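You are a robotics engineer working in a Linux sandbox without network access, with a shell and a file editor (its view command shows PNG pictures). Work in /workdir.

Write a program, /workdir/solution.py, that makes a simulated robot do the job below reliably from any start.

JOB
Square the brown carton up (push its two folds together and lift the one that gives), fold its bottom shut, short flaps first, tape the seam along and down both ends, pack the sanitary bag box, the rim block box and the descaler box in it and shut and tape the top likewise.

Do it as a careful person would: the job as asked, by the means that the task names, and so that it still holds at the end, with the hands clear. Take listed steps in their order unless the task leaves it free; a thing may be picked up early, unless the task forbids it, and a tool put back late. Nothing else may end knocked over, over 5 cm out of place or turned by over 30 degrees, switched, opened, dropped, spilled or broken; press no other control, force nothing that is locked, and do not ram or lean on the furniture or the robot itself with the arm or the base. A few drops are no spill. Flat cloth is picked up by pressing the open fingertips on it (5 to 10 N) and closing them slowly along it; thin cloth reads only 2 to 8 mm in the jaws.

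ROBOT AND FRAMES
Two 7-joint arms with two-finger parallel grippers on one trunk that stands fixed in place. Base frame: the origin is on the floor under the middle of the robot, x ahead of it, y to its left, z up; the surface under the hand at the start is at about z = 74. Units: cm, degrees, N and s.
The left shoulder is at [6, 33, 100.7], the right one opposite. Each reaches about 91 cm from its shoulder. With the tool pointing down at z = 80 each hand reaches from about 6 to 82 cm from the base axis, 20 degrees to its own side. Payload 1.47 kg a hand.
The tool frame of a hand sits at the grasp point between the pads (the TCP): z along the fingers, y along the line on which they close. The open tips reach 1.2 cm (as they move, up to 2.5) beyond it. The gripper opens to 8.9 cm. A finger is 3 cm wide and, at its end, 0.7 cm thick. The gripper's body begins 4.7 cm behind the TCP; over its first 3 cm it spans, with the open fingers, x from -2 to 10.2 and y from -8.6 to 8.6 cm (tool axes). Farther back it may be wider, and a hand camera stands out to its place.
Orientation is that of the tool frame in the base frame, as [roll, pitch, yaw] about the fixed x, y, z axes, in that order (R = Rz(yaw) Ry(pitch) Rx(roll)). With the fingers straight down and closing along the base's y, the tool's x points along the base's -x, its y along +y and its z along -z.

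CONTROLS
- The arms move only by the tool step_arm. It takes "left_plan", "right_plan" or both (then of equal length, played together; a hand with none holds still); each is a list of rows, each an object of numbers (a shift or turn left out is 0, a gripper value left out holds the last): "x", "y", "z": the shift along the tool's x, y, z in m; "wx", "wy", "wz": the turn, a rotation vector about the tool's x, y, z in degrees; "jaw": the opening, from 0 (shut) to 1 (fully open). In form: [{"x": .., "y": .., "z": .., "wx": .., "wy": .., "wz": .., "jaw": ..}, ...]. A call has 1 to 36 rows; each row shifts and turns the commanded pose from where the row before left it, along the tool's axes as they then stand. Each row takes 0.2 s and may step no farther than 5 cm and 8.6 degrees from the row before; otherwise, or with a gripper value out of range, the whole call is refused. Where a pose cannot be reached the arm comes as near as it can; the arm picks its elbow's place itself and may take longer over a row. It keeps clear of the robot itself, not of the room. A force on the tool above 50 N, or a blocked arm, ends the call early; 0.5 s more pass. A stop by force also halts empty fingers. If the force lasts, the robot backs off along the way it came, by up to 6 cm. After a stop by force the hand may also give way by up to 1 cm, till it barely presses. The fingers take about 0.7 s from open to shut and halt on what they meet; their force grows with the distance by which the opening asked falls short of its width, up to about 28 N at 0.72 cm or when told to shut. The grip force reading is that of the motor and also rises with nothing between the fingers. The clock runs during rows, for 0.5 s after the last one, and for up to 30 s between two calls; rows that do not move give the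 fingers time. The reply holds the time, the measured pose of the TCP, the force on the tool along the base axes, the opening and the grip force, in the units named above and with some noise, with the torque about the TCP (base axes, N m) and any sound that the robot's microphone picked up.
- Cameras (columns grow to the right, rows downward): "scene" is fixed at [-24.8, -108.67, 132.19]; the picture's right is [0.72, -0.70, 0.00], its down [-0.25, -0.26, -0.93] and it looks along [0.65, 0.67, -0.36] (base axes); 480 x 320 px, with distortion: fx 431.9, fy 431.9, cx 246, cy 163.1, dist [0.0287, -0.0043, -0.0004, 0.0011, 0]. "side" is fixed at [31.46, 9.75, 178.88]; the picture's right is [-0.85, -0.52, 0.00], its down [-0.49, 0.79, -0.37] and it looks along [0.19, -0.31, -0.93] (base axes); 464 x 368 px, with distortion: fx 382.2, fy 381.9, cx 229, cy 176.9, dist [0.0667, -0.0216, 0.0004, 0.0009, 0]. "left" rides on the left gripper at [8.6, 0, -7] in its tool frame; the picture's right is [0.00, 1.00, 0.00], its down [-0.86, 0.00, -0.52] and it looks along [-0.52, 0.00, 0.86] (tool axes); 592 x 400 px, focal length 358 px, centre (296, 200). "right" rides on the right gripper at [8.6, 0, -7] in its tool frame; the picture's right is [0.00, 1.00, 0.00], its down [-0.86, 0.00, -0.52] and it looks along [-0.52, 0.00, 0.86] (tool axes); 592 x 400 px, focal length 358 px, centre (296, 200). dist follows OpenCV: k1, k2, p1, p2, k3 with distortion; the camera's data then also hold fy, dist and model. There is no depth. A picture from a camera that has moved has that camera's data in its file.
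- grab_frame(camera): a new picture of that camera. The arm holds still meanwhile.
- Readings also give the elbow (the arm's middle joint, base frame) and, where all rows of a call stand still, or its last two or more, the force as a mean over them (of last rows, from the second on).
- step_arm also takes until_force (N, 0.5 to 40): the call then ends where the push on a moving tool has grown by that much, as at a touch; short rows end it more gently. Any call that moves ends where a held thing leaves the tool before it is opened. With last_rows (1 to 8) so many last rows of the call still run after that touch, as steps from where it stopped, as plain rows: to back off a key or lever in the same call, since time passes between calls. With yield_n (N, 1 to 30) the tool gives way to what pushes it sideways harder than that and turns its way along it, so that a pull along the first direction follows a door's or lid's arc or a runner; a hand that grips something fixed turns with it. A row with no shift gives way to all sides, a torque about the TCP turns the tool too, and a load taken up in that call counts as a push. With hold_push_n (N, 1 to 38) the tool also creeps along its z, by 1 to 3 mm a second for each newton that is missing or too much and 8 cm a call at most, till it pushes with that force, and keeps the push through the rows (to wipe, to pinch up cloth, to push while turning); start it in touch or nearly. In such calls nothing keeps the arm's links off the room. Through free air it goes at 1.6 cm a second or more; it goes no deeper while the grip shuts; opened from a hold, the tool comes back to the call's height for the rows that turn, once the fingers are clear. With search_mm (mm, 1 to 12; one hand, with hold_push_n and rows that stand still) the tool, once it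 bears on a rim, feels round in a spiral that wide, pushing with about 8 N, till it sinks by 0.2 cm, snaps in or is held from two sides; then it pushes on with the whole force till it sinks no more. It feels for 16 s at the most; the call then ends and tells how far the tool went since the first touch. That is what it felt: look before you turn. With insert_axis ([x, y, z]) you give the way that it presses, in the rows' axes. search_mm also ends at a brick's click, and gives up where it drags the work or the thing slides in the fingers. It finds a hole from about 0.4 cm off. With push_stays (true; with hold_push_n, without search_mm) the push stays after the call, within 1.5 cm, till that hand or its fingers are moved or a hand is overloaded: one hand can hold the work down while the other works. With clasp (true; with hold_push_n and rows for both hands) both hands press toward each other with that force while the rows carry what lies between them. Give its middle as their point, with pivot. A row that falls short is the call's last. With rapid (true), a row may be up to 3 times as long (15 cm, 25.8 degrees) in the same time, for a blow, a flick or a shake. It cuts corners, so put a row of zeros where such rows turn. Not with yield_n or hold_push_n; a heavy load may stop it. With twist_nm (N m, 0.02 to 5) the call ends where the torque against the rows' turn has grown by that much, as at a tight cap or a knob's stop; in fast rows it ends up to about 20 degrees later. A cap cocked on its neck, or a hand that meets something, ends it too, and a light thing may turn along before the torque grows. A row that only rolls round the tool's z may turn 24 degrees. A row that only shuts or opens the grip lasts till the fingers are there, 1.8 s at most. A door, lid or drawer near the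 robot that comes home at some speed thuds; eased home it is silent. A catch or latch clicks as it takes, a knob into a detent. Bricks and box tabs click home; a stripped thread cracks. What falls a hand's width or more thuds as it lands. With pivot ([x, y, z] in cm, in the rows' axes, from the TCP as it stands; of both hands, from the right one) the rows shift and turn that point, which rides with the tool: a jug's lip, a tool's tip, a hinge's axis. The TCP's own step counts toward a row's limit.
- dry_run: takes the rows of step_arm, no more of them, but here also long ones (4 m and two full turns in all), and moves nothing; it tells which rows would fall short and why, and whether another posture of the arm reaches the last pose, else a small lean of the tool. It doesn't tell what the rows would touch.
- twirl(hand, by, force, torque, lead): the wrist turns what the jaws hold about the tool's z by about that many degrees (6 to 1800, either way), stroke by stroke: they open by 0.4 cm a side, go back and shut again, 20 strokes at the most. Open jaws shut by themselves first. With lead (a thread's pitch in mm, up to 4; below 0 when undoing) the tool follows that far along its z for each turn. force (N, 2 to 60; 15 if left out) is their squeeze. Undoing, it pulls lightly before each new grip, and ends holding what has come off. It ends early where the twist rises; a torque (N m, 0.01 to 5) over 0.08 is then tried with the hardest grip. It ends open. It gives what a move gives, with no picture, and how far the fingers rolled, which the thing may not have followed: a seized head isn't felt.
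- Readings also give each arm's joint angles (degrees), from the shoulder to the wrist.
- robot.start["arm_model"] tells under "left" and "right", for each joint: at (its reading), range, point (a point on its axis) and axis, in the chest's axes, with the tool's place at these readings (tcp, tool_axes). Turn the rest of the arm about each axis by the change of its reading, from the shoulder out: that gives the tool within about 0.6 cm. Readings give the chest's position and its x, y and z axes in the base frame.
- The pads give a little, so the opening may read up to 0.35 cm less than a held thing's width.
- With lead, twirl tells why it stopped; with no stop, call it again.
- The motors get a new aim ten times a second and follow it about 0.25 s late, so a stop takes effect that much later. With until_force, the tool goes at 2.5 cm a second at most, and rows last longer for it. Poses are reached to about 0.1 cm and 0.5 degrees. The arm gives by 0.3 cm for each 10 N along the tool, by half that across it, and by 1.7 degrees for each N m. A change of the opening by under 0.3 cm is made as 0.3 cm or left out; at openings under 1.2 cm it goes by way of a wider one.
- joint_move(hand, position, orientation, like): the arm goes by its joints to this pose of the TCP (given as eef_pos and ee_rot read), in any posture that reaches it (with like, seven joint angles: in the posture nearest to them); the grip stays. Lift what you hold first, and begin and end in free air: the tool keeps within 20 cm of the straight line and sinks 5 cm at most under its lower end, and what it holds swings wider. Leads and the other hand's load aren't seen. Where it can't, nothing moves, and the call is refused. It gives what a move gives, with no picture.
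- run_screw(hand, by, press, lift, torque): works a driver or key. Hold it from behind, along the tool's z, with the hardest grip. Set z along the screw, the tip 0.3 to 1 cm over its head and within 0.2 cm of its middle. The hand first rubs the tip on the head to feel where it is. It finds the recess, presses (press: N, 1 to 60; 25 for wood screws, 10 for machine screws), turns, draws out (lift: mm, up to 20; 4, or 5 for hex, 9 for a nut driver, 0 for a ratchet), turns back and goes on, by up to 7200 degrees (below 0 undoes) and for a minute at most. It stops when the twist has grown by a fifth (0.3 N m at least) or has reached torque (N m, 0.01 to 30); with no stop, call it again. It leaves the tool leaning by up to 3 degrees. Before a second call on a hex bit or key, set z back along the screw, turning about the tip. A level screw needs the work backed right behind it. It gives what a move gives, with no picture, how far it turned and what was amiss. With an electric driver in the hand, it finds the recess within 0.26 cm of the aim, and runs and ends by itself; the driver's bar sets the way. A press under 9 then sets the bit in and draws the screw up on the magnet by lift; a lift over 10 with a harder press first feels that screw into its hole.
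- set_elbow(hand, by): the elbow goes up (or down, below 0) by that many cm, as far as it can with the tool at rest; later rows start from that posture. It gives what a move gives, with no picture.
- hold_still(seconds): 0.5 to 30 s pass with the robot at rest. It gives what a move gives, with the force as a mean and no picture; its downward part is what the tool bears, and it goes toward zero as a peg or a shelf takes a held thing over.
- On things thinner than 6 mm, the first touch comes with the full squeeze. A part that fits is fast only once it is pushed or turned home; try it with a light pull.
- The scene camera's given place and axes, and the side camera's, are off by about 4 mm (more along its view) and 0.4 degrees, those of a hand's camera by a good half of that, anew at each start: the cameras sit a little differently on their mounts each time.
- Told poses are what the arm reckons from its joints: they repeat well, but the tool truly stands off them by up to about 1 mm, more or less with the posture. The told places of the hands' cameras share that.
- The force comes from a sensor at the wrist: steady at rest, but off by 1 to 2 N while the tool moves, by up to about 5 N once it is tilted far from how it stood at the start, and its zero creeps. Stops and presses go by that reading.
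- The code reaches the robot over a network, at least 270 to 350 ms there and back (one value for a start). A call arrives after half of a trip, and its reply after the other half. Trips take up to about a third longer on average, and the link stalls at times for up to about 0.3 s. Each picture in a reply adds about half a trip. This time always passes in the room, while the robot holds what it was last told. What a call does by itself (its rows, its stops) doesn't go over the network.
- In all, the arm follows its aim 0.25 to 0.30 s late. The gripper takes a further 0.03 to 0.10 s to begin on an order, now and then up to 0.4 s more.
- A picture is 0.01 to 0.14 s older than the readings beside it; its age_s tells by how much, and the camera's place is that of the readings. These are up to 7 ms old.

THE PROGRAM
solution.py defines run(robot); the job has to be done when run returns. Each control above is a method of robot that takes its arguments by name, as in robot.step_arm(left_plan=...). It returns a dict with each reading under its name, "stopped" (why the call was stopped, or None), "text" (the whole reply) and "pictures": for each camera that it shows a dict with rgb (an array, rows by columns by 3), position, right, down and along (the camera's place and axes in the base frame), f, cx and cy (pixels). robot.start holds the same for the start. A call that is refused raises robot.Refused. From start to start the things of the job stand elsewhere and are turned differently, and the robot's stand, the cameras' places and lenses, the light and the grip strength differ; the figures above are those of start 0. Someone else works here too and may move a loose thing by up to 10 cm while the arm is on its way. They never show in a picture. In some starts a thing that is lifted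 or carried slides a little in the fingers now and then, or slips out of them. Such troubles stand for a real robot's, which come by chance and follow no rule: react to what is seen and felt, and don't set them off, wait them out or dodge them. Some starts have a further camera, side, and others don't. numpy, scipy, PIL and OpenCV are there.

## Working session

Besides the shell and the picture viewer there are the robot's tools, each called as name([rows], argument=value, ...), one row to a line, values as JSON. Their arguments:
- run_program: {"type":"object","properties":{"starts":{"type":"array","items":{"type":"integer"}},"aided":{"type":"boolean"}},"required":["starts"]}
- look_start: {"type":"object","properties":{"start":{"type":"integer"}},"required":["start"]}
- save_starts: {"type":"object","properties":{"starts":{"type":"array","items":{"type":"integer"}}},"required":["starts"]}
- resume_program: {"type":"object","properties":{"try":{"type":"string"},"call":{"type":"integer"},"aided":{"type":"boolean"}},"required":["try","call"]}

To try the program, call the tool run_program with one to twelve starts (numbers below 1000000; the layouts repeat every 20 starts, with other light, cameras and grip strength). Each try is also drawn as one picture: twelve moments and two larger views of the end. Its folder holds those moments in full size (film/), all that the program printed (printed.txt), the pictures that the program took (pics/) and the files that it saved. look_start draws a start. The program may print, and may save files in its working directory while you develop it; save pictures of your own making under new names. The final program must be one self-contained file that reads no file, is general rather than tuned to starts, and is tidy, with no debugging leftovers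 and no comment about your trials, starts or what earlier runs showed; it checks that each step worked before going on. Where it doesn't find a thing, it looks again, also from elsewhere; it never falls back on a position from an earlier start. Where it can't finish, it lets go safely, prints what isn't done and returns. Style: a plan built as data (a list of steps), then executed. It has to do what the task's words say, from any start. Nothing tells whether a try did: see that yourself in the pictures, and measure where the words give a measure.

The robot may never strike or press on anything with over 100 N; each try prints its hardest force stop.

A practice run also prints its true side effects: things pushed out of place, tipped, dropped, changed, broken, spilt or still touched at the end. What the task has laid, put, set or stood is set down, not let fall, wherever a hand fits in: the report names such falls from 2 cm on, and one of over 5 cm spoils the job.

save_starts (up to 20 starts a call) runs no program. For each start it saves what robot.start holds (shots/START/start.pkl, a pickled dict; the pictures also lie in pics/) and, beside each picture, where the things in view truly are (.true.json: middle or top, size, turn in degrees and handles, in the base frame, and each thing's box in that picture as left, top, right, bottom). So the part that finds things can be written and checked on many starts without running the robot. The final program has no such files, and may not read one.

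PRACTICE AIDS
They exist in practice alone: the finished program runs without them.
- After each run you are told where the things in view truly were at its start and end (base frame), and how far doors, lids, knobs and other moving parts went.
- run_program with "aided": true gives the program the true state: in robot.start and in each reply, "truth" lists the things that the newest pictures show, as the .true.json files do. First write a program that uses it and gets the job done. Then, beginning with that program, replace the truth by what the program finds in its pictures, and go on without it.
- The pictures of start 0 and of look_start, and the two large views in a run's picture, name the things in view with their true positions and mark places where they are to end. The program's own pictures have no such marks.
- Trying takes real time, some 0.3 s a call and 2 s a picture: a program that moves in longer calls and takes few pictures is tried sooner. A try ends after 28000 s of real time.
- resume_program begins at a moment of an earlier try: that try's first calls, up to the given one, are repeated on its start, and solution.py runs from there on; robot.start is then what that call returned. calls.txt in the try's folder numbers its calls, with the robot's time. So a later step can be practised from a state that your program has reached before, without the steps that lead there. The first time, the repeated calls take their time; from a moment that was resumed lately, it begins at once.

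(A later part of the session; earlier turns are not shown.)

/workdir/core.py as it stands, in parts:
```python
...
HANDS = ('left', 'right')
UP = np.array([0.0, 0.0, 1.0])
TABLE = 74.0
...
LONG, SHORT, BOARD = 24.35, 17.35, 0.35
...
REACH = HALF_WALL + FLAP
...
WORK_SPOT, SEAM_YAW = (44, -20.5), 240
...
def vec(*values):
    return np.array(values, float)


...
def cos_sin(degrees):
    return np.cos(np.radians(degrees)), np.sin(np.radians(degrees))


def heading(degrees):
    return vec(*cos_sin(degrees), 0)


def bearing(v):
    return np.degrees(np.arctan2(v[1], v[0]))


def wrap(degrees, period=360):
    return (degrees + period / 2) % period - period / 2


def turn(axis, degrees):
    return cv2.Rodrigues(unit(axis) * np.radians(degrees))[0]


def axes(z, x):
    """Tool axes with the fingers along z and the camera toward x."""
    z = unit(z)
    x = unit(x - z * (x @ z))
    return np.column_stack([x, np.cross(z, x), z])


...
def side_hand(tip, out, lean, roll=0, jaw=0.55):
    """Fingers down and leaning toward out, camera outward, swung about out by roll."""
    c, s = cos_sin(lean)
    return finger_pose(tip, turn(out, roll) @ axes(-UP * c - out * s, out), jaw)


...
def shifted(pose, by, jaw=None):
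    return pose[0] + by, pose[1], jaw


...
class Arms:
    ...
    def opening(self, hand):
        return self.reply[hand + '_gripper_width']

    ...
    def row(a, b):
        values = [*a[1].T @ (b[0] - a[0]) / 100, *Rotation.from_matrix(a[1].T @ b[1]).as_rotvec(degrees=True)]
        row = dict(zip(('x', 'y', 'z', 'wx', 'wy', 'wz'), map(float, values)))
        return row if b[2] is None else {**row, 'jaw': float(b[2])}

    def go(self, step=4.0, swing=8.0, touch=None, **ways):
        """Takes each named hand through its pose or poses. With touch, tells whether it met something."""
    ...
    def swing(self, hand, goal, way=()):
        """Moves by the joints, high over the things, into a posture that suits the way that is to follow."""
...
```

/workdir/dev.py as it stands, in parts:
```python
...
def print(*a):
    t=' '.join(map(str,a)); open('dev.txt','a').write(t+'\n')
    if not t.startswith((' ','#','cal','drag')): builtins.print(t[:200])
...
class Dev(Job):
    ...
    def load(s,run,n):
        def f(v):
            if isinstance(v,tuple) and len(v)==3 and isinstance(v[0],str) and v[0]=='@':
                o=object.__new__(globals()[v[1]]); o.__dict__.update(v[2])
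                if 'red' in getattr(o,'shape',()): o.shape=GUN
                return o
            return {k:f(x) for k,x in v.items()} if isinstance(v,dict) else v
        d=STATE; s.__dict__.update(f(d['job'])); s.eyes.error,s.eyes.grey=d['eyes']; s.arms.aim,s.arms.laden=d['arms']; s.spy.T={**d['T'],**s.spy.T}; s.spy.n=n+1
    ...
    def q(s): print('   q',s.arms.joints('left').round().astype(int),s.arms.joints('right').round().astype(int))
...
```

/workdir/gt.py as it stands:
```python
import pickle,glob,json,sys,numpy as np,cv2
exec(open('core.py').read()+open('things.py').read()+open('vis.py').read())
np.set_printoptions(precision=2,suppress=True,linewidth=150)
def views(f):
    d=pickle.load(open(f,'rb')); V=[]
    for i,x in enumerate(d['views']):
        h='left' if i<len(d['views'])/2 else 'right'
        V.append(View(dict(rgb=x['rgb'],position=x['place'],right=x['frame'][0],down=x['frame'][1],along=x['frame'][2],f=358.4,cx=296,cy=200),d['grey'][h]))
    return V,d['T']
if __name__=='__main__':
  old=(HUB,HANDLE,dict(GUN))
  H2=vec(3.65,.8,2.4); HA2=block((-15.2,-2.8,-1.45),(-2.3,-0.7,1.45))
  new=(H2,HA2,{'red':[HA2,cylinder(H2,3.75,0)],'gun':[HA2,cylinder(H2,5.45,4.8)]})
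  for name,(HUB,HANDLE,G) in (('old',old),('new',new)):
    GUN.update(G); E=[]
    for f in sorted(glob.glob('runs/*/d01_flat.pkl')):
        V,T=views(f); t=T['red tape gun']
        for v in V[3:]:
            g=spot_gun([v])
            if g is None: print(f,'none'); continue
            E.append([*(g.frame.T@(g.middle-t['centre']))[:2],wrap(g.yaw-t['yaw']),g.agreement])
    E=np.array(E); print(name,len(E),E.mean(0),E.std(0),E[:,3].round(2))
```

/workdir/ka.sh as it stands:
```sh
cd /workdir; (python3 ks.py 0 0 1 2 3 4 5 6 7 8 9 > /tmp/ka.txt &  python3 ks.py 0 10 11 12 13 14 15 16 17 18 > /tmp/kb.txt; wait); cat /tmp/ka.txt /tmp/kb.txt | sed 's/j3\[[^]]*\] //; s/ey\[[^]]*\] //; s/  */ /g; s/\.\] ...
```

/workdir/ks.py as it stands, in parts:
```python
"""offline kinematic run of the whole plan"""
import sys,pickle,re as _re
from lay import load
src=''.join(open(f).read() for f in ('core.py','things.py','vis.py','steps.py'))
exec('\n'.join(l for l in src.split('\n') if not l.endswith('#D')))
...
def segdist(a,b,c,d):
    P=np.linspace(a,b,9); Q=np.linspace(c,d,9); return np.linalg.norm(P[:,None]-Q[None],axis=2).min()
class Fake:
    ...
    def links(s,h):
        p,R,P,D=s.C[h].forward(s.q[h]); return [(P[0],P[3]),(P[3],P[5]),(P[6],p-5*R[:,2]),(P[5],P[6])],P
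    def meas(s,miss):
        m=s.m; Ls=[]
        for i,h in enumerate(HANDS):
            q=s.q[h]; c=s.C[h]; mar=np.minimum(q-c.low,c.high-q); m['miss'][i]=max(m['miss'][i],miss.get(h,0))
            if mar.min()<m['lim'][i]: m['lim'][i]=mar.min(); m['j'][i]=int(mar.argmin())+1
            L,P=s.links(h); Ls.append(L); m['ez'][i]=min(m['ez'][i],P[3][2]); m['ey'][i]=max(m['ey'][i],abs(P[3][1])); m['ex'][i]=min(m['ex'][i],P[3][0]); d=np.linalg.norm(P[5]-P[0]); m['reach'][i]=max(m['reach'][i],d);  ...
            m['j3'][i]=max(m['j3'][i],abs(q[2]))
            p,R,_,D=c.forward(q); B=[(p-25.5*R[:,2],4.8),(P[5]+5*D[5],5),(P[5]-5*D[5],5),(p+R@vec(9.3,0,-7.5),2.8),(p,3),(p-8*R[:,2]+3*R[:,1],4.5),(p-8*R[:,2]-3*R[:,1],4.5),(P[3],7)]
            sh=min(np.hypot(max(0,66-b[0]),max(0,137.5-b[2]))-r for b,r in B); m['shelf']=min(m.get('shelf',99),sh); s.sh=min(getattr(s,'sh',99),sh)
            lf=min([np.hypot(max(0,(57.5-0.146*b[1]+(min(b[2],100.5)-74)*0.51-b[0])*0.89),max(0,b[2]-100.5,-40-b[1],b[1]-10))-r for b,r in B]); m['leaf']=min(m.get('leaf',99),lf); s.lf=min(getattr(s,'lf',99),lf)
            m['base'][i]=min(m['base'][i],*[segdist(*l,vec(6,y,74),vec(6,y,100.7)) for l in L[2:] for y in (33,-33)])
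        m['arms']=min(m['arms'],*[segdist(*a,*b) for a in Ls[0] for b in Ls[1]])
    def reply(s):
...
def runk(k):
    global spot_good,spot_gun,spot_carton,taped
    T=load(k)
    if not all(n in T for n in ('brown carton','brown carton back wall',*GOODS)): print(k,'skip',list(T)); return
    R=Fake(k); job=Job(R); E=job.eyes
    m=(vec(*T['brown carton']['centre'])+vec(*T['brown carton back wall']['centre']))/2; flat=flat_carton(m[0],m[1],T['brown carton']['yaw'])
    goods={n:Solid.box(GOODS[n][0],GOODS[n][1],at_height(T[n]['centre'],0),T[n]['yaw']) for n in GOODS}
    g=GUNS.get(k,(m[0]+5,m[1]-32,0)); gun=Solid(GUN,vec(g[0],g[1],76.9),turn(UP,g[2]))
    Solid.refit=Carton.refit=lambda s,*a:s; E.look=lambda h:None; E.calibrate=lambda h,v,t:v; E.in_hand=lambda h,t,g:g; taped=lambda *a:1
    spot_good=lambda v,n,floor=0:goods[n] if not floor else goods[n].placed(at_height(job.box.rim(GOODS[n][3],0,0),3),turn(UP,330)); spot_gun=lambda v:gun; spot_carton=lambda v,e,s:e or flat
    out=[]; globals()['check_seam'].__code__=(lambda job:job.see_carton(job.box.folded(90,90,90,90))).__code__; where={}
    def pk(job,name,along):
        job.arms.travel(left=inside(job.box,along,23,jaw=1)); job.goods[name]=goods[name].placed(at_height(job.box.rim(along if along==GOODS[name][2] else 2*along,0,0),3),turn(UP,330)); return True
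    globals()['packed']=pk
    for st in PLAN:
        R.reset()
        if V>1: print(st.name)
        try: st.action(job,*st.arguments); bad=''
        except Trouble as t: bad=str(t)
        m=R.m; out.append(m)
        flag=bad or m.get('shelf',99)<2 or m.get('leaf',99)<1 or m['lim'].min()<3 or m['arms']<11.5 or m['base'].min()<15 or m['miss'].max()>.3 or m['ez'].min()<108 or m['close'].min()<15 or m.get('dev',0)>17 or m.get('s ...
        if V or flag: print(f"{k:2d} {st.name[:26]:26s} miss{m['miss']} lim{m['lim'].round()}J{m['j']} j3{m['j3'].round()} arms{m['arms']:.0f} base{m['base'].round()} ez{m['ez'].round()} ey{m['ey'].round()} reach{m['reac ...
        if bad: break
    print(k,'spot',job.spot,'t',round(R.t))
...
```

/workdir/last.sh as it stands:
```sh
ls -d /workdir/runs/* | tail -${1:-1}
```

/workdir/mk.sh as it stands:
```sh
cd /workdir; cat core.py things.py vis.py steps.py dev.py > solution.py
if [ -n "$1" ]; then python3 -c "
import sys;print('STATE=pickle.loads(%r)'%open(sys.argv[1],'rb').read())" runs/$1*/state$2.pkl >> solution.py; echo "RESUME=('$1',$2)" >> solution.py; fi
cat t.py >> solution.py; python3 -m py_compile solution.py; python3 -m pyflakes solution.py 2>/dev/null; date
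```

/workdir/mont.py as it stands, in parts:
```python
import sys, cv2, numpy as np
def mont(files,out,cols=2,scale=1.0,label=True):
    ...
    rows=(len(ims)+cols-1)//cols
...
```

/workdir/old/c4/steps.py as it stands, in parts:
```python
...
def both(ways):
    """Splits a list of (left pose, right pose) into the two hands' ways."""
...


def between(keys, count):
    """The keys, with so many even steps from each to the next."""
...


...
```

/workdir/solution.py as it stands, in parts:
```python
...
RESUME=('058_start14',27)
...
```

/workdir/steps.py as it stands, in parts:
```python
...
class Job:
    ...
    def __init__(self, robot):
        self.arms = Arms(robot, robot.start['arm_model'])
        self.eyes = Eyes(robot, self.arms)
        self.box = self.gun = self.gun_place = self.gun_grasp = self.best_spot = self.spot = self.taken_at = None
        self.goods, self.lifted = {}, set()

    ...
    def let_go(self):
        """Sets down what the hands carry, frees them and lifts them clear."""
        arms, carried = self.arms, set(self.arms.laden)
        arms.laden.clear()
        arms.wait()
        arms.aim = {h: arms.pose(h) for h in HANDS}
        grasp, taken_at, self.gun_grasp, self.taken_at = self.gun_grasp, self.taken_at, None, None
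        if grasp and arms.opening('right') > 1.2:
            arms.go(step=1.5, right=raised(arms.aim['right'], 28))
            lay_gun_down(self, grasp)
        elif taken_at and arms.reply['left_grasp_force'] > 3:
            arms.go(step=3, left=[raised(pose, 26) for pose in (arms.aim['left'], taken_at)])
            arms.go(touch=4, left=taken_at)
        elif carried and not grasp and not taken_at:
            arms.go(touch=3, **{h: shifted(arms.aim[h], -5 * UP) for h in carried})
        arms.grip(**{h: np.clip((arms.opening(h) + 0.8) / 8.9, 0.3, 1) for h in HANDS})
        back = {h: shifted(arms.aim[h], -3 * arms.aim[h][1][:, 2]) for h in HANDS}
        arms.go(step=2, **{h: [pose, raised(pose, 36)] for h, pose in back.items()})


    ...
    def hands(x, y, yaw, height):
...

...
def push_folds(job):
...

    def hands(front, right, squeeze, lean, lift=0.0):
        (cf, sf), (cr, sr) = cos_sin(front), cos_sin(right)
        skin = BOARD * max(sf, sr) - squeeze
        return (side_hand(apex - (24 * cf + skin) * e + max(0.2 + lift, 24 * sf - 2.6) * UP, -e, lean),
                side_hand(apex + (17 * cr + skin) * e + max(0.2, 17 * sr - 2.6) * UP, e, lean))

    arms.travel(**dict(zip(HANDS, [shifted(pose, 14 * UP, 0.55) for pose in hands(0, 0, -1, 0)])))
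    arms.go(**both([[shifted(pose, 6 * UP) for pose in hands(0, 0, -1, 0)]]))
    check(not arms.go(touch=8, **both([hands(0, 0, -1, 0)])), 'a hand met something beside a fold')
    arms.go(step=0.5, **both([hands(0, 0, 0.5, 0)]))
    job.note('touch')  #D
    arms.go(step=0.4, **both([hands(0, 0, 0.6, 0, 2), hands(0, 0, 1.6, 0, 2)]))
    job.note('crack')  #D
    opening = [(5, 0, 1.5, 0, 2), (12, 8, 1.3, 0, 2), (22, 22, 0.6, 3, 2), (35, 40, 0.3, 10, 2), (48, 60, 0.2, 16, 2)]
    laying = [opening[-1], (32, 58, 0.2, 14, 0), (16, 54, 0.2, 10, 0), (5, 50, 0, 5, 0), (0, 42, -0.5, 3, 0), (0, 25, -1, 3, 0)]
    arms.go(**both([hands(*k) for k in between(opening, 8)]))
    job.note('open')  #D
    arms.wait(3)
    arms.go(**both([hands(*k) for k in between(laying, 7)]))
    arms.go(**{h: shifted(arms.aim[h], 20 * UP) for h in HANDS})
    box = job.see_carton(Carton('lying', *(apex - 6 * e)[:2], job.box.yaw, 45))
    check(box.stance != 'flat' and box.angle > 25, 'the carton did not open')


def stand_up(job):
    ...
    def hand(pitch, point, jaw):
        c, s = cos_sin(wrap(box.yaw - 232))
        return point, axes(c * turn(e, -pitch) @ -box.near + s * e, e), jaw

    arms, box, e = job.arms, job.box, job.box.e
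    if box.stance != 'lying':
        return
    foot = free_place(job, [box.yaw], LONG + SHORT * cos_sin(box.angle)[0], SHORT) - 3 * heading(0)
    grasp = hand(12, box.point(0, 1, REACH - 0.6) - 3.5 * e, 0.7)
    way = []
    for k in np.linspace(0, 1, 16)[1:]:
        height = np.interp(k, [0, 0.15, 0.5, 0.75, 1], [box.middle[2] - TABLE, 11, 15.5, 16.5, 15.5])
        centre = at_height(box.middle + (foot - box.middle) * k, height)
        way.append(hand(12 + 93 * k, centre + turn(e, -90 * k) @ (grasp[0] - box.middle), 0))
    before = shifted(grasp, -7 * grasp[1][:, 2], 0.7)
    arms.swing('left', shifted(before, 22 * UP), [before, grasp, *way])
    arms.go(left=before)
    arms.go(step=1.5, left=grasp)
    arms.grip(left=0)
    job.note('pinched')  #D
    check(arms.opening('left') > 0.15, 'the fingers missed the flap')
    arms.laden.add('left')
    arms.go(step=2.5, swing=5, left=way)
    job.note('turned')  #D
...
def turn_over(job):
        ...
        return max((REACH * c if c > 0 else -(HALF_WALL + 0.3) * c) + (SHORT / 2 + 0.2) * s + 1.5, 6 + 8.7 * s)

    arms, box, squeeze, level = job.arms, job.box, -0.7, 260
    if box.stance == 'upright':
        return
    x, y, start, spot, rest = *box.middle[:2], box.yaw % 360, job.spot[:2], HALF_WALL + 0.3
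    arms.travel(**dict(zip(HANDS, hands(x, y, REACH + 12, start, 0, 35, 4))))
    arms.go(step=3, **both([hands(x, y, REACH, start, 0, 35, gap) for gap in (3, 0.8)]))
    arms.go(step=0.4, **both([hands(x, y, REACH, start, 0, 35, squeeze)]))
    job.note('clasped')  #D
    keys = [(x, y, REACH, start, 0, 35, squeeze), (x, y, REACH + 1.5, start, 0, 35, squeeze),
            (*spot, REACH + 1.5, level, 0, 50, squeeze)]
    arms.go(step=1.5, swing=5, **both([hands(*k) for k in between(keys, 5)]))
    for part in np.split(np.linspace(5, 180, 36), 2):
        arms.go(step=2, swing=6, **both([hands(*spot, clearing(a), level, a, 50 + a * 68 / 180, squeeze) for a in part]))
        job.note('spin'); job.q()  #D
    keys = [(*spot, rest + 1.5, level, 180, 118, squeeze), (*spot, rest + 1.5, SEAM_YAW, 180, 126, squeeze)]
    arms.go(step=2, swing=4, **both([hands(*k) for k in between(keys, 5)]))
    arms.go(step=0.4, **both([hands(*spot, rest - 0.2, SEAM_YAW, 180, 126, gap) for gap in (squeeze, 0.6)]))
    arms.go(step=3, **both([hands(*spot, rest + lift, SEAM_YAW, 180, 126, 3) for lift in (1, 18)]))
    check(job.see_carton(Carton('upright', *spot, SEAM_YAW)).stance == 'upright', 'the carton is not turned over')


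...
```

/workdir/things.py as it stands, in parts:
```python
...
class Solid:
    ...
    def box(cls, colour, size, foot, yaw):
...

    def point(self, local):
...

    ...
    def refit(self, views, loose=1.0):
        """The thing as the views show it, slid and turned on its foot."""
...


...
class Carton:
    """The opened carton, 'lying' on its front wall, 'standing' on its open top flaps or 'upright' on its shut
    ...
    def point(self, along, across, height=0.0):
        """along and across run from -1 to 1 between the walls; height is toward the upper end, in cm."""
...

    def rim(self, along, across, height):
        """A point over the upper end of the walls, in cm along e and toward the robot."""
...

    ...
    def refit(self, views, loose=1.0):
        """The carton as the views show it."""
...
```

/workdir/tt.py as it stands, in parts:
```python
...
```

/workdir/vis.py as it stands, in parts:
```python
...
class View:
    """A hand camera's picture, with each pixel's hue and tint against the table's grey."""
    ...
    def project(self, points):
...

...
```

```bash
cd /workdir; python3 - <<'EOF'
s=open('steps.py').read()
def rep(a,b,cnt=1):
    global s
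    assert s.count(a)>=1,a[:60]
    s=s.replace(a,b,cnt)
rep('''    def hands(front, right, squeeze, lean, lift=0.0):
        (cf, sf), (cr, sr) = cos_sin(front), cos_sin(right)
        skin = BOARD * max(sf, sr) - squeeze
        return (side_hand(apex - (24 * cf + skin) * e + max(0.2 + lift, 24 * sf - 2.6) * UP, -e, lean),
                side_hand(apex + (17 * cr + skin) * e + max(0.2, 17 * sr - 2.6) * UP, e, lean))
''','''    def hands(front, right, squeeze, lean, lift=0.0, below=2.6):
        """The fingertips below the folds, when the front and the right wall rise at those angles."""
        (cf, sf), (cr, sr) = cos_sin(front), cos_sin(right)
        skin = BOARD * max(sf, sr) - squeeze
        return (side_hand(apex - (24 * cf + skin) * e + max(0.2 + lift, 24 * sf - below) * UP, -e, lean),
                side_hand(apex + (17 * cr + skin) * e + max(0.2, 17 * sr - below) * UP, e, lean))
''')
rep('''    opening = [(5, 0, 1.5, 0, 2), (12, 8, 1.3, 0, 2), (22, 22, 0.6, 3, 2), (35, 40, 0.3, 10, 2), (48, 60, 0.2, 16, 2)]
    laying = [opening[-1], (32, 58, 0.2, 14, 0), (16, 54, 0.2, 10, 0), (5, 50, 0, 5, 0), (0, 42, -0.5, 3, 0), (0, 25, -1, 3, 0)]
    arms.go(**both([hands(*k) for k in between(opening, 8)]))
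''','''    opening = [(5, 0, 1.5, 0, 2, 0.5), (11, 8, 1.0, 0, 2, 0.6), (20, 20, 0.45, 5, 2, 0.8), (32, 37, 0.3, 13, 2, 1.4),
               (48, 60, 0.2, 16, 2, 2.6)]
    laying = [(48, 60, 0.2, 16), (32, 58, 0.2, 14), (16, 54, 0.2, 10), (5, 50, 0, 5), (0, 42, -0.5, 3), (0, 25, -1, 3)]
    arms.go(**both([hands(*k) for k in between(opening, 8)]))
''')
rep('''    arms.go(step=0.5, **both([hands(0, 0, 0.5, 0)]))
''','''    job.clasp = 46
    arms.go(step=0.5, **both([hands(0, 0, 0.5, 0)]))
''')
rep('''    arms.go(**{h: shifted(arms.aim[h], 20 * UP) for h in HANDS})
''','''    job.clasp = None
    arms.go(**{h: shifted(arms.aim[h], 20 * UP) for h in HANDS})
''')
rep('''    arms.go(step=0.4, **both([hands(x, y, REACH, start, 0, 35, squeeze)]))
''','''    job.clasp = 36
    arms.go(step=0.4, **both([hands(x, y, REACH, start, 0, 35, squeeze)]))
''')
rep('''    arms.go(step=3, **both([hands(*spot, rest + lift, SEAM_YAW, 180, 126, 3) for lift in (1, 18)]))
''','''    job.clasp = None
    arms.go(step=3, **both([hands(*spot, rest + lift, SEAM_YAW, 180, 126, 3) for lift in (1, 18)]))
''')
rep('''        self.box = self.gun = self.gun_place = self.gun_grasp = self.best_spot = self.spot = self.taken_at = None
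''','''        self.box = self.gun = self.gun_place = self.best_spot = self.spot = None
        # While the hands have something: the grasp of the tape gun, the pose at which a small box was taken,
        # and how far apart hands that clasp the carton are free of it.
        self.gun_grasp = self.taken_at = self.clasp = None
''')
rep('''        grasp, taken_at, self.gun_grasp, self.taken_at = self.gun_grasp, self.taken_at, None, None
''','''        grasp, taken_at, clasp = self.gun_grasp, self.taken_at, self.clasp
        self.gun_grasp = self.taken_at = self.clasp = None
''')
rep('''        elif carried and not grasp and not taken_at:
''','''        elif clasp:
            left, right = (arms.aim[h][0] for h in HANDS)
            arms.go(touch=3, **{h: shifted(arms.aim[h], -max(0, min(left[2], right[2]) - TABLE - 8) * UP) for h in HANDS})
            apart = heading(bearing(left - right)) * max(0, clasp - np.linalg.norm(left - right)) / 2
            arms.go(step=1, left=shifted(arms.aim['left'], apart), right=shifted(arms.aim['right'], -apart))
        elif carried and not grasp and not taken_at:
''')
rep('''    grasp = hand(12, box.point(0, 1, REACH - 0.6) - 3.5 * e, 0.7)
''','''    edge = box.point(0, 1, REACH - 0.6)
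    grasp = hand(12, edge - np.clip(-24 - edge[1], 3.5, 7.5) * e, 0.7)
''')
rep("shifted(before, 22 * UP), [before","shifted(before, 12 * UP), [before")
open('steps.py','w').write(s)
s=open('ks.py').read()
rep("(P[5],P[6])],P","(P[5],P[6]),(p+R@vec(9.3,0,-7.5),p-7.5*R[:,2])],P")
rep("        m['arms']=min(","        m['up']=min(m.get('up',99),*[segdist(*a,*b) for i in (0,1) for a in Ls[i][2:] for b in Ls[1-i][:1]])\n        m['arms']=min(")
rep(" arms{m['arms']:.0f} base"," arms{m['arms']:.0f} up{m.get('up',99):.0f} base")
rep("m['arms']<11.5 or","m['arms']<8 or m.get('up',99)<16 or")
rep(" or m.get('leaf',99)<1 "," or (k==14 and m.get('leaf',99)<1) ")
rep("import sys,pickle","import warnings; warnings.simplefilter('ignore')\nimport sys,pickle")
open('ks.py','w').write(s)
EOF
python3 ks.py 1 9 | sed 's/j3\[[^]]*\] //; s/ey\[[^]]*\] //; s/ez\[[^]]*\] //; s/reach\[[^]]*\] //;s/miss\[0. 0.\] //; s/  */ /g; s/\.\]/]/g; s/\. / /g' | cut -c1-150; sh ka.sh | cut -c1-150 | grep -v "spot"
```

```text
 9 find the things lim[36 36]J[7, 7] arms30 up49 base[43 29] close[45 42] dev5,0 sh10.6 lf13.3 
 9 make room at the folds lim[55 26]J[4, 4] arms25 up41 base[41 27] close[41 27] dev4,0 sh18.4 lf9.2 
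 9 push the folds together an lim[39 39]J[7, 4] arms32 up42 base[39 33] close[39 33] dev2,0 sh20.4 lf9.1 
 9 stand the carton up lim[36 67]J[6, 4] arms14 up14 base[14 41] close[38 45] dev8,1 sh12.6 lf16.0 
 9 square the carton lim[47 41]J[4, 4] arms19 up39 base[37 32] close[37 34] dev4,0 sh11.9 lf12.0 
 9 fold the short bottom flap lim[47 33]J[4, 4] arms17 up40 base[37 27] close[37 30] dev4,0 sh6.5 lf9.6 
 9 fold the long bottom flaps lim[38 28]J[7, 4] arms8 up20 base[25 28] close[38 28] dev8,6 sh2.5 lf1.9 
 9 take the tape gun for the lim[47 30]J[7, 7] arms19 up24 base[25 34] close[49 34] dev4,0 sh3.8 lf20.2 
 9 tape the bottom seam lim[40 44]J[7, 6] arms13 up18 base[25 31] close[40 46] dev0,0 sh2.3 lf7.4 
 9 put the tape gun back afte lim[54 29]J[4, 7] arms26 up26 base[27 34] close[40 34] dev3,0 sh13.8 lf25.4 
 9 check the bottom seam lim[47 60]J[4, 4] arms28 up28 base[30 41] close[37 43] dev4,0 sh13.8 lf26.4 
 9 turn the carton over lim[34 19]J[7, 4] arms29 up40 base[37 23] close[37 23] dev1,0 sh11.0 lf0.1 
 9 spread the long flaps lim[24 60]J[7, 4] arms14 up27 base[30 40] close[37 43] dev3,0 sh8.8 lf5.7 
 9 pack the sanitary bag box lim[49 60]J[4, 4] arms31 up39 base[38 41] close[38 43] dev1,0 sh12.4 lf-3.0 
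 9 push the sanitary bag box lim[76 60]J[2, 4] arms28 up35 base[35 41] close[51 43] dev0,0 sh21.0 lf11.4 
 9 pack the rim block box lim[22 60]J[4, 4] arms27 up35 base[25 41] close[25 43] dev2,0 sh19.9 lf14.9 
 9 push the rim block box asi lim[75 60]J[2, 4] arms26 up34 base[34 41] close[51 43] dev0,0 sh21.0 lf12.2 
 9 pack the descaler box lim[58 60]J[4, 4] arms27 up36 base[37 41] close[42 43] dev3,0 sh15.7 lf5.2 
 9 fold the short top flaps i lim[47 27]J[4, 4] arms17 up39 base[37 27] close[37 27] dev4,0 sh11.9 lf7.0 
 9 fold the long top flaps sh lim[13 20]J[7, 7] arms8 up20 base[24 26] close[38 26] dev8,3 sh12.3 lf-1.1 
 9 take the tape gun for the lim[35 30]J[7, 7] arms20 up26 base[25 34] close[49 34] dev4,0 sh9.7 lf15.5 
 9 tape the top seam lim[27 56]J[7, 6] arms13 up23 base[25 31] close[40 43] dev0,0 sh8.5 lf4.6 
 9 put the tape gun back afte lim[39 29]J[7, 7] arms26 up26 base[26 33] close[40 34] dev3,0 sh13.8 lf25.4 
 9 check the top seam lim[46 60]J[7, 4] arms28 up28 base[28 41] close[37 43] dev5,0 sh13.8 lf24.8 
9 spot [ 44 -20.5 74 ] t 660
 0 fold the long bottom flaps miss[0 0] lim[38 28]J[7, 4] arms8 up20 base[25 28] ez[120 126] reach[53 59] close[38 28] dev8,6 sh2.5 lf1.9 
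 1 stand the carton up miss[0 0] lim[33 59]J[6, 4] arms15 up15 base[15 40] ez[113 129] reach[60 45] close[36 42] dev9,1 sh11.9 lf16.4 
 1 fold the long bottom flaps miss[0 0] lim[38 28]J[7, 4] arms8 up20 base[25 28] ez[120 126] reach[53 59] close[38 28] dev8,6 sh2.5 lf1.9 
 2 fold the long bottom flaps miss[0 0] lim[38 28]J[7, 4] arms8 up20 base[25 28] ez[120 126] reach[53 59] close[38 28] dev8,6 sh2.5 lf1.9 
 3 fold the long bottom flaps miss[0 0] lim[38 28]J[7, 4] arms8 up20 base[25 28] ez[120 126] reach[53 59] close[38 28] dev8,6 sh2.5 lf1.9 
 4 fold the long bottom flaps miss[0 0] lim[37 26]J[7, 4] arms8 up20 base[24 27] ez[121 126] reach[52 58] close[39 27] dev8,6 sh2.9 lf2.7 
 5 fold the long bottom flaps miss[0 0] lim[38 28]J[7, 4] arms8 up20 base[25 28] ez[120 126] reach[53 59] close[38 28] dev8,6 sh2.5 lf1.9 
 6 stand the carton up miss[0 0] lim[36 64]J[6, 4] arms13 up13 base[13 41] ez[113 129] reach[59 45] close[38 44] dev8,1 sh12.2 lf16.3 
 6 fold the long bottom flaps miss[0 0] lim[38 28]J[7, 4] arms8 up20 base[25 28] ez[120 126] reach[53 59] close[38 28] dev8,6 sh2.5 lf1.9 
 7 stand the carton up miss[0 0] lim[34 60]J[6, 4] arms14 up14 base[14 40] ez[113 129] reach[60 45] close[36 43] dev9,1 sh11.8 lf16.5 
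 7 fold the long bottom flaps miss[0 0] lim[38 28]J[7, 4] arms8 up20 base[25 28] ez[120 126] reach[53 59] close[38 28] dev8,6 sh2.5 lf1.9 
 8 fold the long bottom flaps miss[0 0] lim[38 28]J[7, 4] arms8 up20 base[25 28] ez[120 126] reach[53 59] close[38 28] dev8,6 sh2.5 lf1.9 
 9 stand the carton up miss[0 0] lim[36 67]J[6, 4] arms14 up14 base[14 41] ez[113 130] reach[58 46] close[38 45] dev8,1 sh12.6 lf16.0 
 9 fold the long bottom flaps miss[0 0] lim[38 28]J[7, 4] arms8 up20 base[25 28] ez[120 126] reach[53 59] close[38 28] dev8,6 sh2.5 lf1.9 
10 stand the carton up miss[0 0] lim[36 62]J[6, 4] arms14 up14 base[14 41] ez[113 129] reach[60 45] close[38 44] dev8,1 sh12.0 lf16.4 
10 fold the long bottom flaps miss[0 0] lim[38 28]J[7, 4] arms8 up20 base[25 28] ez[120 126] reach[53 59] close[38 28] dev8,6 sh2.5 lf1.9 
11 fold the long bottom flaps miss[0 0] lim[38 28]J[7, 4] arms8 up20 base[25 28] ez[120 126] reach[53 59] close[38 28] dev8,6 sh2.5 lf1.9 
12 push the folds together an miss[0 0] lim[43 31]J[4, 4] arms32 up51 base[35 29] ez[125 126] reach[41 39] close[35 29] dev14,13 sh21.0 lf7.9 
12 fold the long bottom flaps miss[0 0] lim[37 28]J[7, 4] arms9 up20 base[25 28] ez[120 126] reach[53 59] close[38 28] dev8,6 sh2.5 lf2.3 
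13 stand the carton up miss[0 0] lim[38 73]J[5, 4] arms11 up11 base[11 43] ez[118 130] reach[59 48] close[39 48] dev7,3 sh13.9 lf16.4 
13 fold the long bottom flaps miss[0 0] lim[38 28]J[7, 4] arms8 up20 base[25 28] ez[120 126] reach[53 59] close[39 28] dev9,6 sh2.5 lf1.7 
14 fold the long bottom flaps miss[0 0] lim[36 23]J[7, 4] arms8 up20 base[23 25] ez[122 126] reach[51 57] close[39 25] dev8,6 sh3.6 lf3.9 
14 pack the rim block box miss[0 0] lim[18 63]J[4, 4] arms26 up27 base[23 41] ez[107 129] reach[57 44] close[23 44] dev4,0 sh18.8 lf17.1 
14 push the rim block box asi miss[0 0] lim[43 63]J[2, 4] arms25 up26 base[26 41] ez[108 129] reach[58 44] close[47 44] dev0,0 sh21.0 lf14.5 
14 pack the descaler box miss[0 0] lim[19 63]J[4, 4] arms24 up25 base[23 41] ez[117 129] reach[57 44] close[23 44] dev18,0 sh20.9 lf12.8 
14 fold the long top flaps sh miss[0 0] lim[11 19]J[7, 7] arms9 up20 base[23 24] ez[117 126] reach[52 54] close[39 24] dev8,3 sh12.5 lf0.5 
15 stand the carton up miss[0 0] lim[36 68]J[6, 4] arms14 up14 base[14 42] ez[112 130] reach[59 47] close[38 46] dev8,1 sh12.6 lf16.2 
15 fold the long bottom flaps miss[0 0] lim[38 28]J[7, 4] arms8 up20 base[25 28] ez[120 126] reach[53 59] close[38 28] dev8,6 sh2.5 lf1.9 
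16 stand the carton up miss[0 0] lim[35 61]J[6, 4] arms15 up15 base[14 41] ez[113 129] reach[60 45] close[37 43] dev8,1 sh12.0 lf16.4 
16 fold the long bottom flaps miss[0 0] lim[38 28]J[7, 4] arms8 up20 base[25 28] ez[120 126] reach[53 59] close[38 28] dev8,6 sh2.5 lf1.9 
17 stand the carton up miss[0 0] lim[36 60]J[4, 4] arms16 up16 base[15 40] ez[120 128] reach[62 45] close[32 43] dev8,0 sh12.6 lf16.7 
17 fold the long bottom flaps miss[0 0] lim[38 28]J[7, 4] arms8 up20 base[25 28] ez[120 126] reach[53 59] close[38 28] dev8,6 sh2.5 lf1.9 
18 stand the carton up miss[0 0] lim[37 61]J[5, 4] arms14 up14 base[14 41] ez[119 129] reach[59 45] close[35 43] dev7,2 sh14.0 lf16.5 
18 fold the long bottom flaps miss[0 0] lim[38 28]J[7, 4] arms8 up20 base[25 28] ez[120 126] reach[53 59] close[38 28] dev8,6 sh2.5 lf1.9 
```

```bash
cd /workdir; cat > t.py <<'EOF'
def run(robot):
    job=Dev(robot); job.load(*RESUME); arms=job.arms; box=job.box; e=box.e
    def hand(pitch, point, jaw):
        c, s = cos_sin(wrap(box.yaw - 232))
        return point, axes(c * turn(e, -pitch) @ -box.near + s * e, e), jaw
    edge = box.point(0, 1, REACH - 0.6); print(' edge',edge)
    grasp=hand(12,edge-11*e,0.7); before=shifted(grasp,-7*grasp[1][:,2],0.7)
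    arms.swing('left',shifted(before,12*UP),[before,grasp]); job.q()
    for lift in (12,6,0):
        for dx in (0,-2.5,2.5):
            p=shifted(before,vec(dx,0,lift)); arms.go(left=shifted(before,lift*UP))
            rows=[arms.row(arms.aim['left'],p)]+[arms.row(p,shifted(p,vec(0,-1,0)))]*22
            t=job.spy.dry_run(left_plan=rows)['text']; m=re.search(r'row (\d+)',t); k=int(m.group(1))-1 if m else 99
            print(' ',lift,dx,k,'cam',p[0]+p[1]@vec(9.3,0,-7.5)-vec(0,k,0),t[:140].replace('\n',' '))
EOF
sh mk.sh 058_start9 41; SET="_f=flat_place
def flat_place(j):
    p=_f(j); print('flat',j.box.middle,round(j.box.yaw),p); raise SystemExit" ; for k in 1 6 7 9 10 13 15 16 18; do SET="$SET" python3 ks.py 0 $k; done
```

```text
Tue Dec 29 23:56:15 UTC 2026
flat [ 45.  -19.6  74.6] -108 [ 44.  -22.1 268. ]
flat [ 45.5 -25.   74.6] -90 [ 43.5 -25.5 268. ]
flat [ 47.9 -20.1  74.6] -92 [ 42.9 -22.1 268. ]
flat [ 41.3 -28.8  74.6] -101 [ 44.3 -27.8 268. ]
flat [ 50.5 -25.   74.6] -90 [ 44.5 -24.5 268. ]
flat [ 45.5 -30.   74.6] -90 [ 43.5 -32.  268. ]
flat [ 45.5 -30.   74.6] -90 [ 44.5 -28.5 268. ]
flat [ 50.7 -22.5  74.6] -53 [ 44.7 -23.5 268. ]
flat [ 45.1 -21.9  74.6] -95 [ 43.1 -23.4 268. ]
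```

resume_program(try="058_start9", call=41, aided=false)

```text
start 9: the program ran to its end; ended at 111 s after 20 calls; force stops 0; side effects: none; picture: runs/060_start9/film.png
truly, at the start (base frame, cm): brown carton middle [42.9, -20.4, 74.2], turned -101.0 degrees; sanitary bag box middle [60.0, 4.9, 75.4], turned 159.0 degrees; brown carton inside top [38.5, -19.6, 82.8], turned -101.0 degrees; rim block box middle [34.3, 7.2, 76.0], turned 123.0 degrees; descaler box middle [48.5, 3.6, 76.3], turned -96.0 degrees; brown carton left wall middle [43.6, -17.0, 74.9], turned to 2.0 degrees (shut 90.0, open 0.0); brown carton left bottom flap middle [34.8, -15.3, 74.9], turned to 0.0 degrees (shut 90.0, open 0.0); brown carton left top flap middle [52.4, -18.7, 74.9], turned to 0.0 degrees (shut 90.0, open 0.0); brown carton back wall middle [39.7, -37.1, 75.2], turned to 178.0 degrees (shut 90.0, open 0.0); brown carton front bottom flap middle [33.7, -18.7, 74.2], turned to 0.0 degrees (shut 90.0, open 0.0); brown carton back bottom flap middle [30.5, -35.3, 75.2], turned to 0.0 degrees (shut 90.0, open 0.0); brown carton right wall middle [39.0, -40.6, 74.5], turned to 2.0 degrees (shut 90.0, open 0.0); brown carton front top flap middle [52.1, -22.2, 74.2], turned to 0.0 degrees (shut 90.0, open 0.0); brown carton right bottom flap middle [30.2, -38.9, 74.5], turned to -0.0 degrees (shut 90.0, open 0.0); brown carton back top flap middle [48.9, -38.9, 75.2], turned to 0.0 degrees (shut 90.0, open 0.0); brown carton right top flap middle [47.9, -42.3, 74.5], turned to -0.0 degrees (shut 90.0, open 0.0)
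truly, at the end (base frame, cm): brown carton middle [44.4, -20.7, 74.2], turned -92.0 degrees; sanitary bag box middle [60.0, 4.9, 75.4], turned 159.0 degrees; brown carton inside top [39.9, -20.5, 82.8], turned -92.0 degrees; rim block box middle [34.3, 7.2, 76.0], turned 123.0 degrees; descaler box middle [48.5, 3.6, 76.3], turned -96.0 degrees; brown carton left bottom flap middle [35.6, -14.3, 80.5], turned to 0.1 degrees (shut 90.0, open 0.0); brown carton front bottom flap middle [35.0, -20.4, 74.2], turned to 0.0 degrees (shut 90.0, open 0.0); brown carton back bottom flap middle [34.6, -32.5, 86.5], turned to 0.1 degrees (shut 90.0, open 0.0); brown carton left wall middle [44.6, -14.6, 80.5], turned to 44.5 degrees (shut 90.0, open 0.0); brown carton back wall middle [44.0, -32.8, 86.5], turned to 135.5 degrees (shut 90.0, open 0.0); brown carton right bottom flap middle [34.8, -38.5, 80.2], turned to 0.2 degrees (shut 90.0, open 0.0); brown carton left top flap middle [53.5, -14.9, 80.5], turned to 0.1 degrees (shut 90.0, open 0.0); brown carton right wall middle [43.8, -38.9, 80.2], turned to 44.5 degrees (shut 90.0, open 0.0); brown carton front top flap middle [53.7, -21.0, 74.2], turned to 0.5 degrees (shut 90.0, open 0.0); brown carton back top flap middle [53.4, -33.1, 86.5], turned to 0.1 degrees (shut 90.0, open 0.0); brown carton right top flap middle [52.8, -39.1, 80.2], turned to -0.0 degrees (shut 90.0, open 0.0)
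truly, parts that move: brown carton left wall turns from 90 (shut) to 0 (open) degrees: 2 at the start, 2 to 105.6 on the way, 44.5 at the end; brown carton left bottom flap turns from 90 (shut) to 0 (open) degrees: 0 at the start, 0 to 0.1 on the way, 0.1 at the end; brown carton left top flap turns from 90 (shut) to 0 (open) degrees: 0 at the start, 0 to 0.1 on the way, 0.1 at the end; brown carton back wall turns from 90 (shut) to 0 (open) degrees: 178 at the start, 74.4 to 178 on the way, 135.5 at the end; brown carton front bottom flap turns from 90 (shut) to 0 (open) degrees: 0 at the start, 0 to 0.1 on the way, 0 at the end; brown carton back bottom flap turns from 90 (shut) to 0 (open) degrees: 0 at the start, 0 to 0.1 on the way, 0.1 at the end; brown carton right wall turns from 90 (shut) to 0 (open) degrees: 2 at the start, 2 to 105.6 on the way, 44.5 at the end; brown carton front top flap turns from 90 (shut) to 0 (open) degrees: 0 at the start, 0 to 0.5 on the way, 0.5 at the end
```

```bash
cd /workdir; cut -c1-200 $(sh last.sh)/dev.txt
```

```text
 edge [ 30.8 -32.3  86.9]
   q [  77   -4    6  141 -121   52   62] [-54 -23   0 115  45  93 -43]
  12 0 2 cam [ 14.3 -21.7 102.5] left hand would fall short: row 3, 4, 5, 6, 7, 8, 9, 10, 11, 12, 13, 14, 15, 16, 17, 18, 19, 20, 21, 22, 23 (row 3: the arm would meet the o
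  12 -2.5 2 cam [ 11.8 -21.7 102.5] left hand would fall short: row 3, 4, 5, 6, 7, 8, 9, 10, 11, 12, 13, 14, 15, 16, 17, 18, 19, 20, 21, 22, 23 (row 3: the arm would meet the o
  12 2.5 3 cam [ 16.8 -22.7 102.5] left hand would fall short: row 4, 5, 6, 7, 8, 9, 10, 11, 12, 13, 14, 15, 16, 17, 18, 19, 20, 21, 22, 23 (row 4: the arm would meet the othe
  6 0 4 cam [ 14.3 -23.7  96.5] left hand would fall short: row 5, 6, 7, 8, 9, 10, 11, 12, 13, 14, 15, 16, 17, 18, 19, 20, 21, 22, 23 (row 5: the arm would meet the other a
  6 -2.5 4 cam [ 11.8 -23.7  96.5] left hand would fall short: row 5, 6, 7, 8, 9, 10, 11, 12, 13, 14, 15, 16, 17, 18, 19, 20, 21, 22, 23 (row 5: the arm would meet the other a
  6 2.5 4 cam [ 16.8 -23.7  96.5] left hand would fall short: row 5, 6, 7, 8, 9, 10, 11, 12, 13, 14, 15, 16, 17, 18, 19, 20, 21, 22, 23 (row 5: the arm would meet the other a
  0 0 20 cam [ 14.3 -39.7  90.5] left hand would fall short: row 21, 22, 23 (row 21: the arm would meet the other arm; short by 1.0 cm and 0.0 degrees; no clear posture reac
  0 -2.5 10 cam [ 11.8 -29.7  90.5] left hand would fall short: row 11, 12, 13, 14, 15, 16, 17, 18, 19, 20, 21, 22, 23 (row 11: the arm would meet the other arm; short by 1.0 c
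  0 2.5 21 cam [ 16.8 -40.7  90.5] left hand would fall short: row 22 (row 22: the arm would meet the other arm; short by 1.0 cm and 0.0 degrees; no clear posture reaches the 
```

```bash
cd /workdir; ls runs/058_start14/o*.jpg runs/058_start3/o*.jpg | xargs -n1 basename | tr '\n' ' '; python3 tt.py runs/058_start14/d17_upright.pkl runs/058_start3/d15_upright.pkl runs/058_start14/d11_standing.pkl runs/051*/d09*.pkl | sed 's/ top.*wall/ wall/'; python3 - <<'EOF'
import cv2,numpy as np
a=cv2.imread('runs/058_start14/o17_upright.jpg'); b=cv2.imread('runs/058_start3/o15_upright.jpg'); cv2.imwrite('v/a.png',np.vstack([a,b]))
EOF
```

```text
o01_flat.jpg o02_flat.jpg o03_flat.jpg o04_flat.jpg o05_lying.jpg o06_standing.jpg o07_standing.jpg o08_standing.jpg o09_standing.jpg o10_standing.jpg o11_standing.jpg o12_upright.jpg o13_upright.jpg o14_upright.jpg o15_upright.jpg o16_upright.jpg o17_upright.jpg o18_upright.jpg o19_upright.jpg o20_upright.jpg o21_upright.jpg o01_flat.jpg o02_flat.jpg o03_lying.jpg o04_standing.jpg o05_standing.jpg o06_standing.jpg o07_standing.jpg o08_standing.jpg o09_standing.jpg o10_upright.jpg o11_upright.jpg o12_upright.jpg o13_upright.jpg o14_upright.jpg o15_upright.jpg runs/058_start14/d17_upright.pkl 238.12187466241292 0.965873403587131
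 wall [0.1  0.09 0.09 0.1  0.09 0.08 0.08]
 wall [0.09 0.07 0.07 0.09 0.07 0.04 0.05]
 wall [0.06 0.03 0.02 0.03 0.03 0.03 0.03]
 wall [ 0.04 -0.03 -0.04 -0.04 -0.04 -0.05 -0.05]
runs/058_start3/d15_upright.pkl 238.35801101006066 0.9720804493229859
 wall [0.09 0.07 0.07 0.06 0.08 0.07 0.07]
 wall [ 0.05 -0.    0.01 -0.01  0.03  0.01 -0.01]
 wall [0.08 0.05 0.05 0.04 0.05 0.05 0.05]
 wall [ 0.1   0.01 -0.01  0.03  0.01  0.01 -0.01]
runs/058_start14/d11_standing.pkl 239.71503184667944 0.9585113578251043
 wall [ 0.11  0.11  0.1   0.1   0.08  0.02 -0.01]
 wall [0.11 0.09 0.1  0.1  0.08 0.01 0.  ]
 wall [ 0.15  0.12  0.11  0.11  0.08  0.04 -0.  ]
 wall [0.3  0.17 0.15 0.15 0.11 0.06 0.01]
runs/051_start2/d09_upright.pkl 240.362435316785 0.807421713339771
 wall [ 0.   -0.    0.02  0.07  0.11  0.12  0.11]
 wall [0.   0.   0.02 0.11 0.14 0.12 0.11]
 wall [ 0.  0.  0. -0. -0. -0. -0.]
 wall [ 0.    0.01 -0.    0.    0.01  0.01  0.  ]
```

View /workdir/v/a.png

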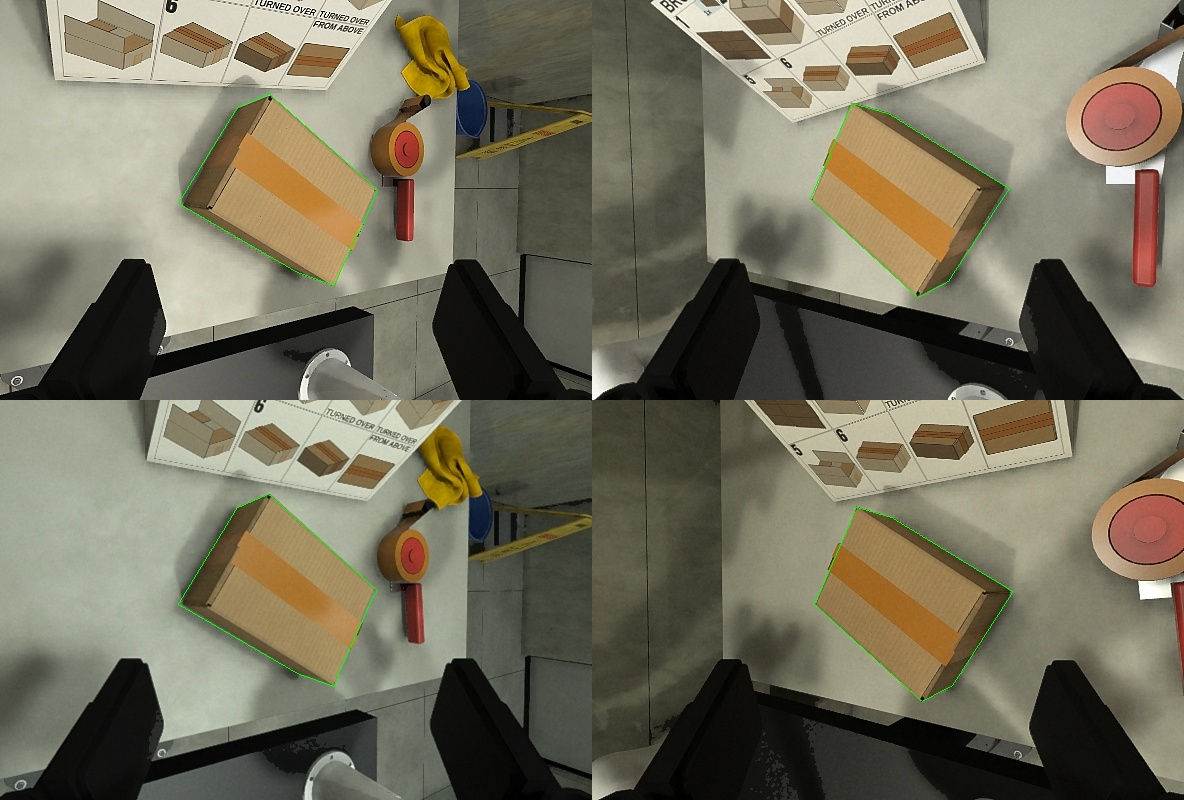

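```bash
cd /workdir; ls runs/057_start2/pics | tail -4; cat > tt.py <<'EOF'
from gt import *
def meas(V,box):
    for v,s in zip(V,(-1,1)):
        C=np.dstack([v.tint*np.cos(np.radians(v.hue)),v.tint*np.sin(np.radians(v.hue))])
        def at(P):
            c,r=np.round(v.project(np.array(P))).astype(int).T; return C[r.clip(0,399),c.clip(0,591)].mean(0)
        d=lambda a,z:at([box.rim(a,t,z) for t in (-1,0,1)])-at([box.rim(a,t,z) for t in (-5,-4,4,5)])
        print(' top',np.array([np.hypot(*d(x,.2)) for x in np.arange(-10,12,4)]),' wall',*[d(s*12.35,-z) for z in (1,2,3,4,6)])
if __name__=='__main__':
  for f in sys.argv[1:]:
    V,T=views(f); m=(vec(*T['back wall']['centre'])+vec(*T['brown carton']['centre']))/2
    box=Carton('upright' if m[2]<82 else 'standing',m[0],m[1],240,90,(90,)*4).refit(V); print(f); meas(V,box)
    if '057' in f:
        g=pickle.load(open(f,'rb'))['grey']; W=[]
        for p,h in zip(sorted(glob.glob('runs/057_start2/pics/*.png'))[-2:],HANDS):
            j=json.load(open(p[:-3]+'json')); j=j.get('camera_data',j); j['rgb']=cv2.imread(p)[...,::-1]; W.append(View(j,g[h]))
        meas(W,box)
EOF
python3 tt.py runs/058_start14/d17_upright.pkl runs/058_start3/d15_upright.pkl runs/057_start2/d10_standing.pkl; sh -c 'python3 mont.py v/a.png 2 1 $(ls runs/057_start2/pics/*.png | tail -2)'
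```

```text
189_right.json
189_right.png
192_left.json
192_left.png
runs/058_start14/d17_upright.pkl
 top [0.41 0.5  0.56 0.56 0.23 0.23]  wall [0.1  0.04] [0.09 0.02] [0.09 0.02] [0.1  0.04] [ 0.08 -0.01]
 top [0.64 0.64 0.64 0.61 0.59 0.52]  wall [0.06 0.01] [ 0.03 -0.06] [ 0.02 -0.07] [ 0.03 -0.07] [ 0.03 -0.09]
runs/058_start3/d15_upright.pkl
 top [0.34 0.45 0.55 0.49 0.15 0.16]  wall [0.09 0.  ] [ 0.07 -0.06] [ 0.07 -0.04] [ 0.06 -0.05] [ 0.07 -0.04]
 top [0.65 0.66 0.66 0.67 0.61 0.57]  wall [0.08 0.06] [ 0.05 -0.03] [ 0.05 -0.05] [0.04 0.  ] [ 0.05 -0.02]
runs/057_start2/d10_standing.pkl
 top [0.42 0.49 0.56 0.59 0.59 0.34]  wall [0.11 0.08] [ 0.08 -0.  ] [ 0.08 -0.01] [ 0.08 -0.03] [0.04 0.  ]
 top [0.66 0.66 0.68 0.65 0.64 0.6 ]  wall [0.13 0.18] [0.1  0.07] [0.09 0.04] [0.08 0.03] [0.04 0.01]
 top [0.66 0.65 0.67 0.65 0.63 0.6 ]  wall [0.23 0.61] [0.21 0.56] [0.13 0.34] [0.08 0.23] [-0.03 -0.1 ]
 top [0.47 0.44 0.57 0.59 0.55 0.45]  wall [0.19 0.37] [0.2  0.39] [0.19 0.41] [0.13 0.26] [0.02 0.02]
```

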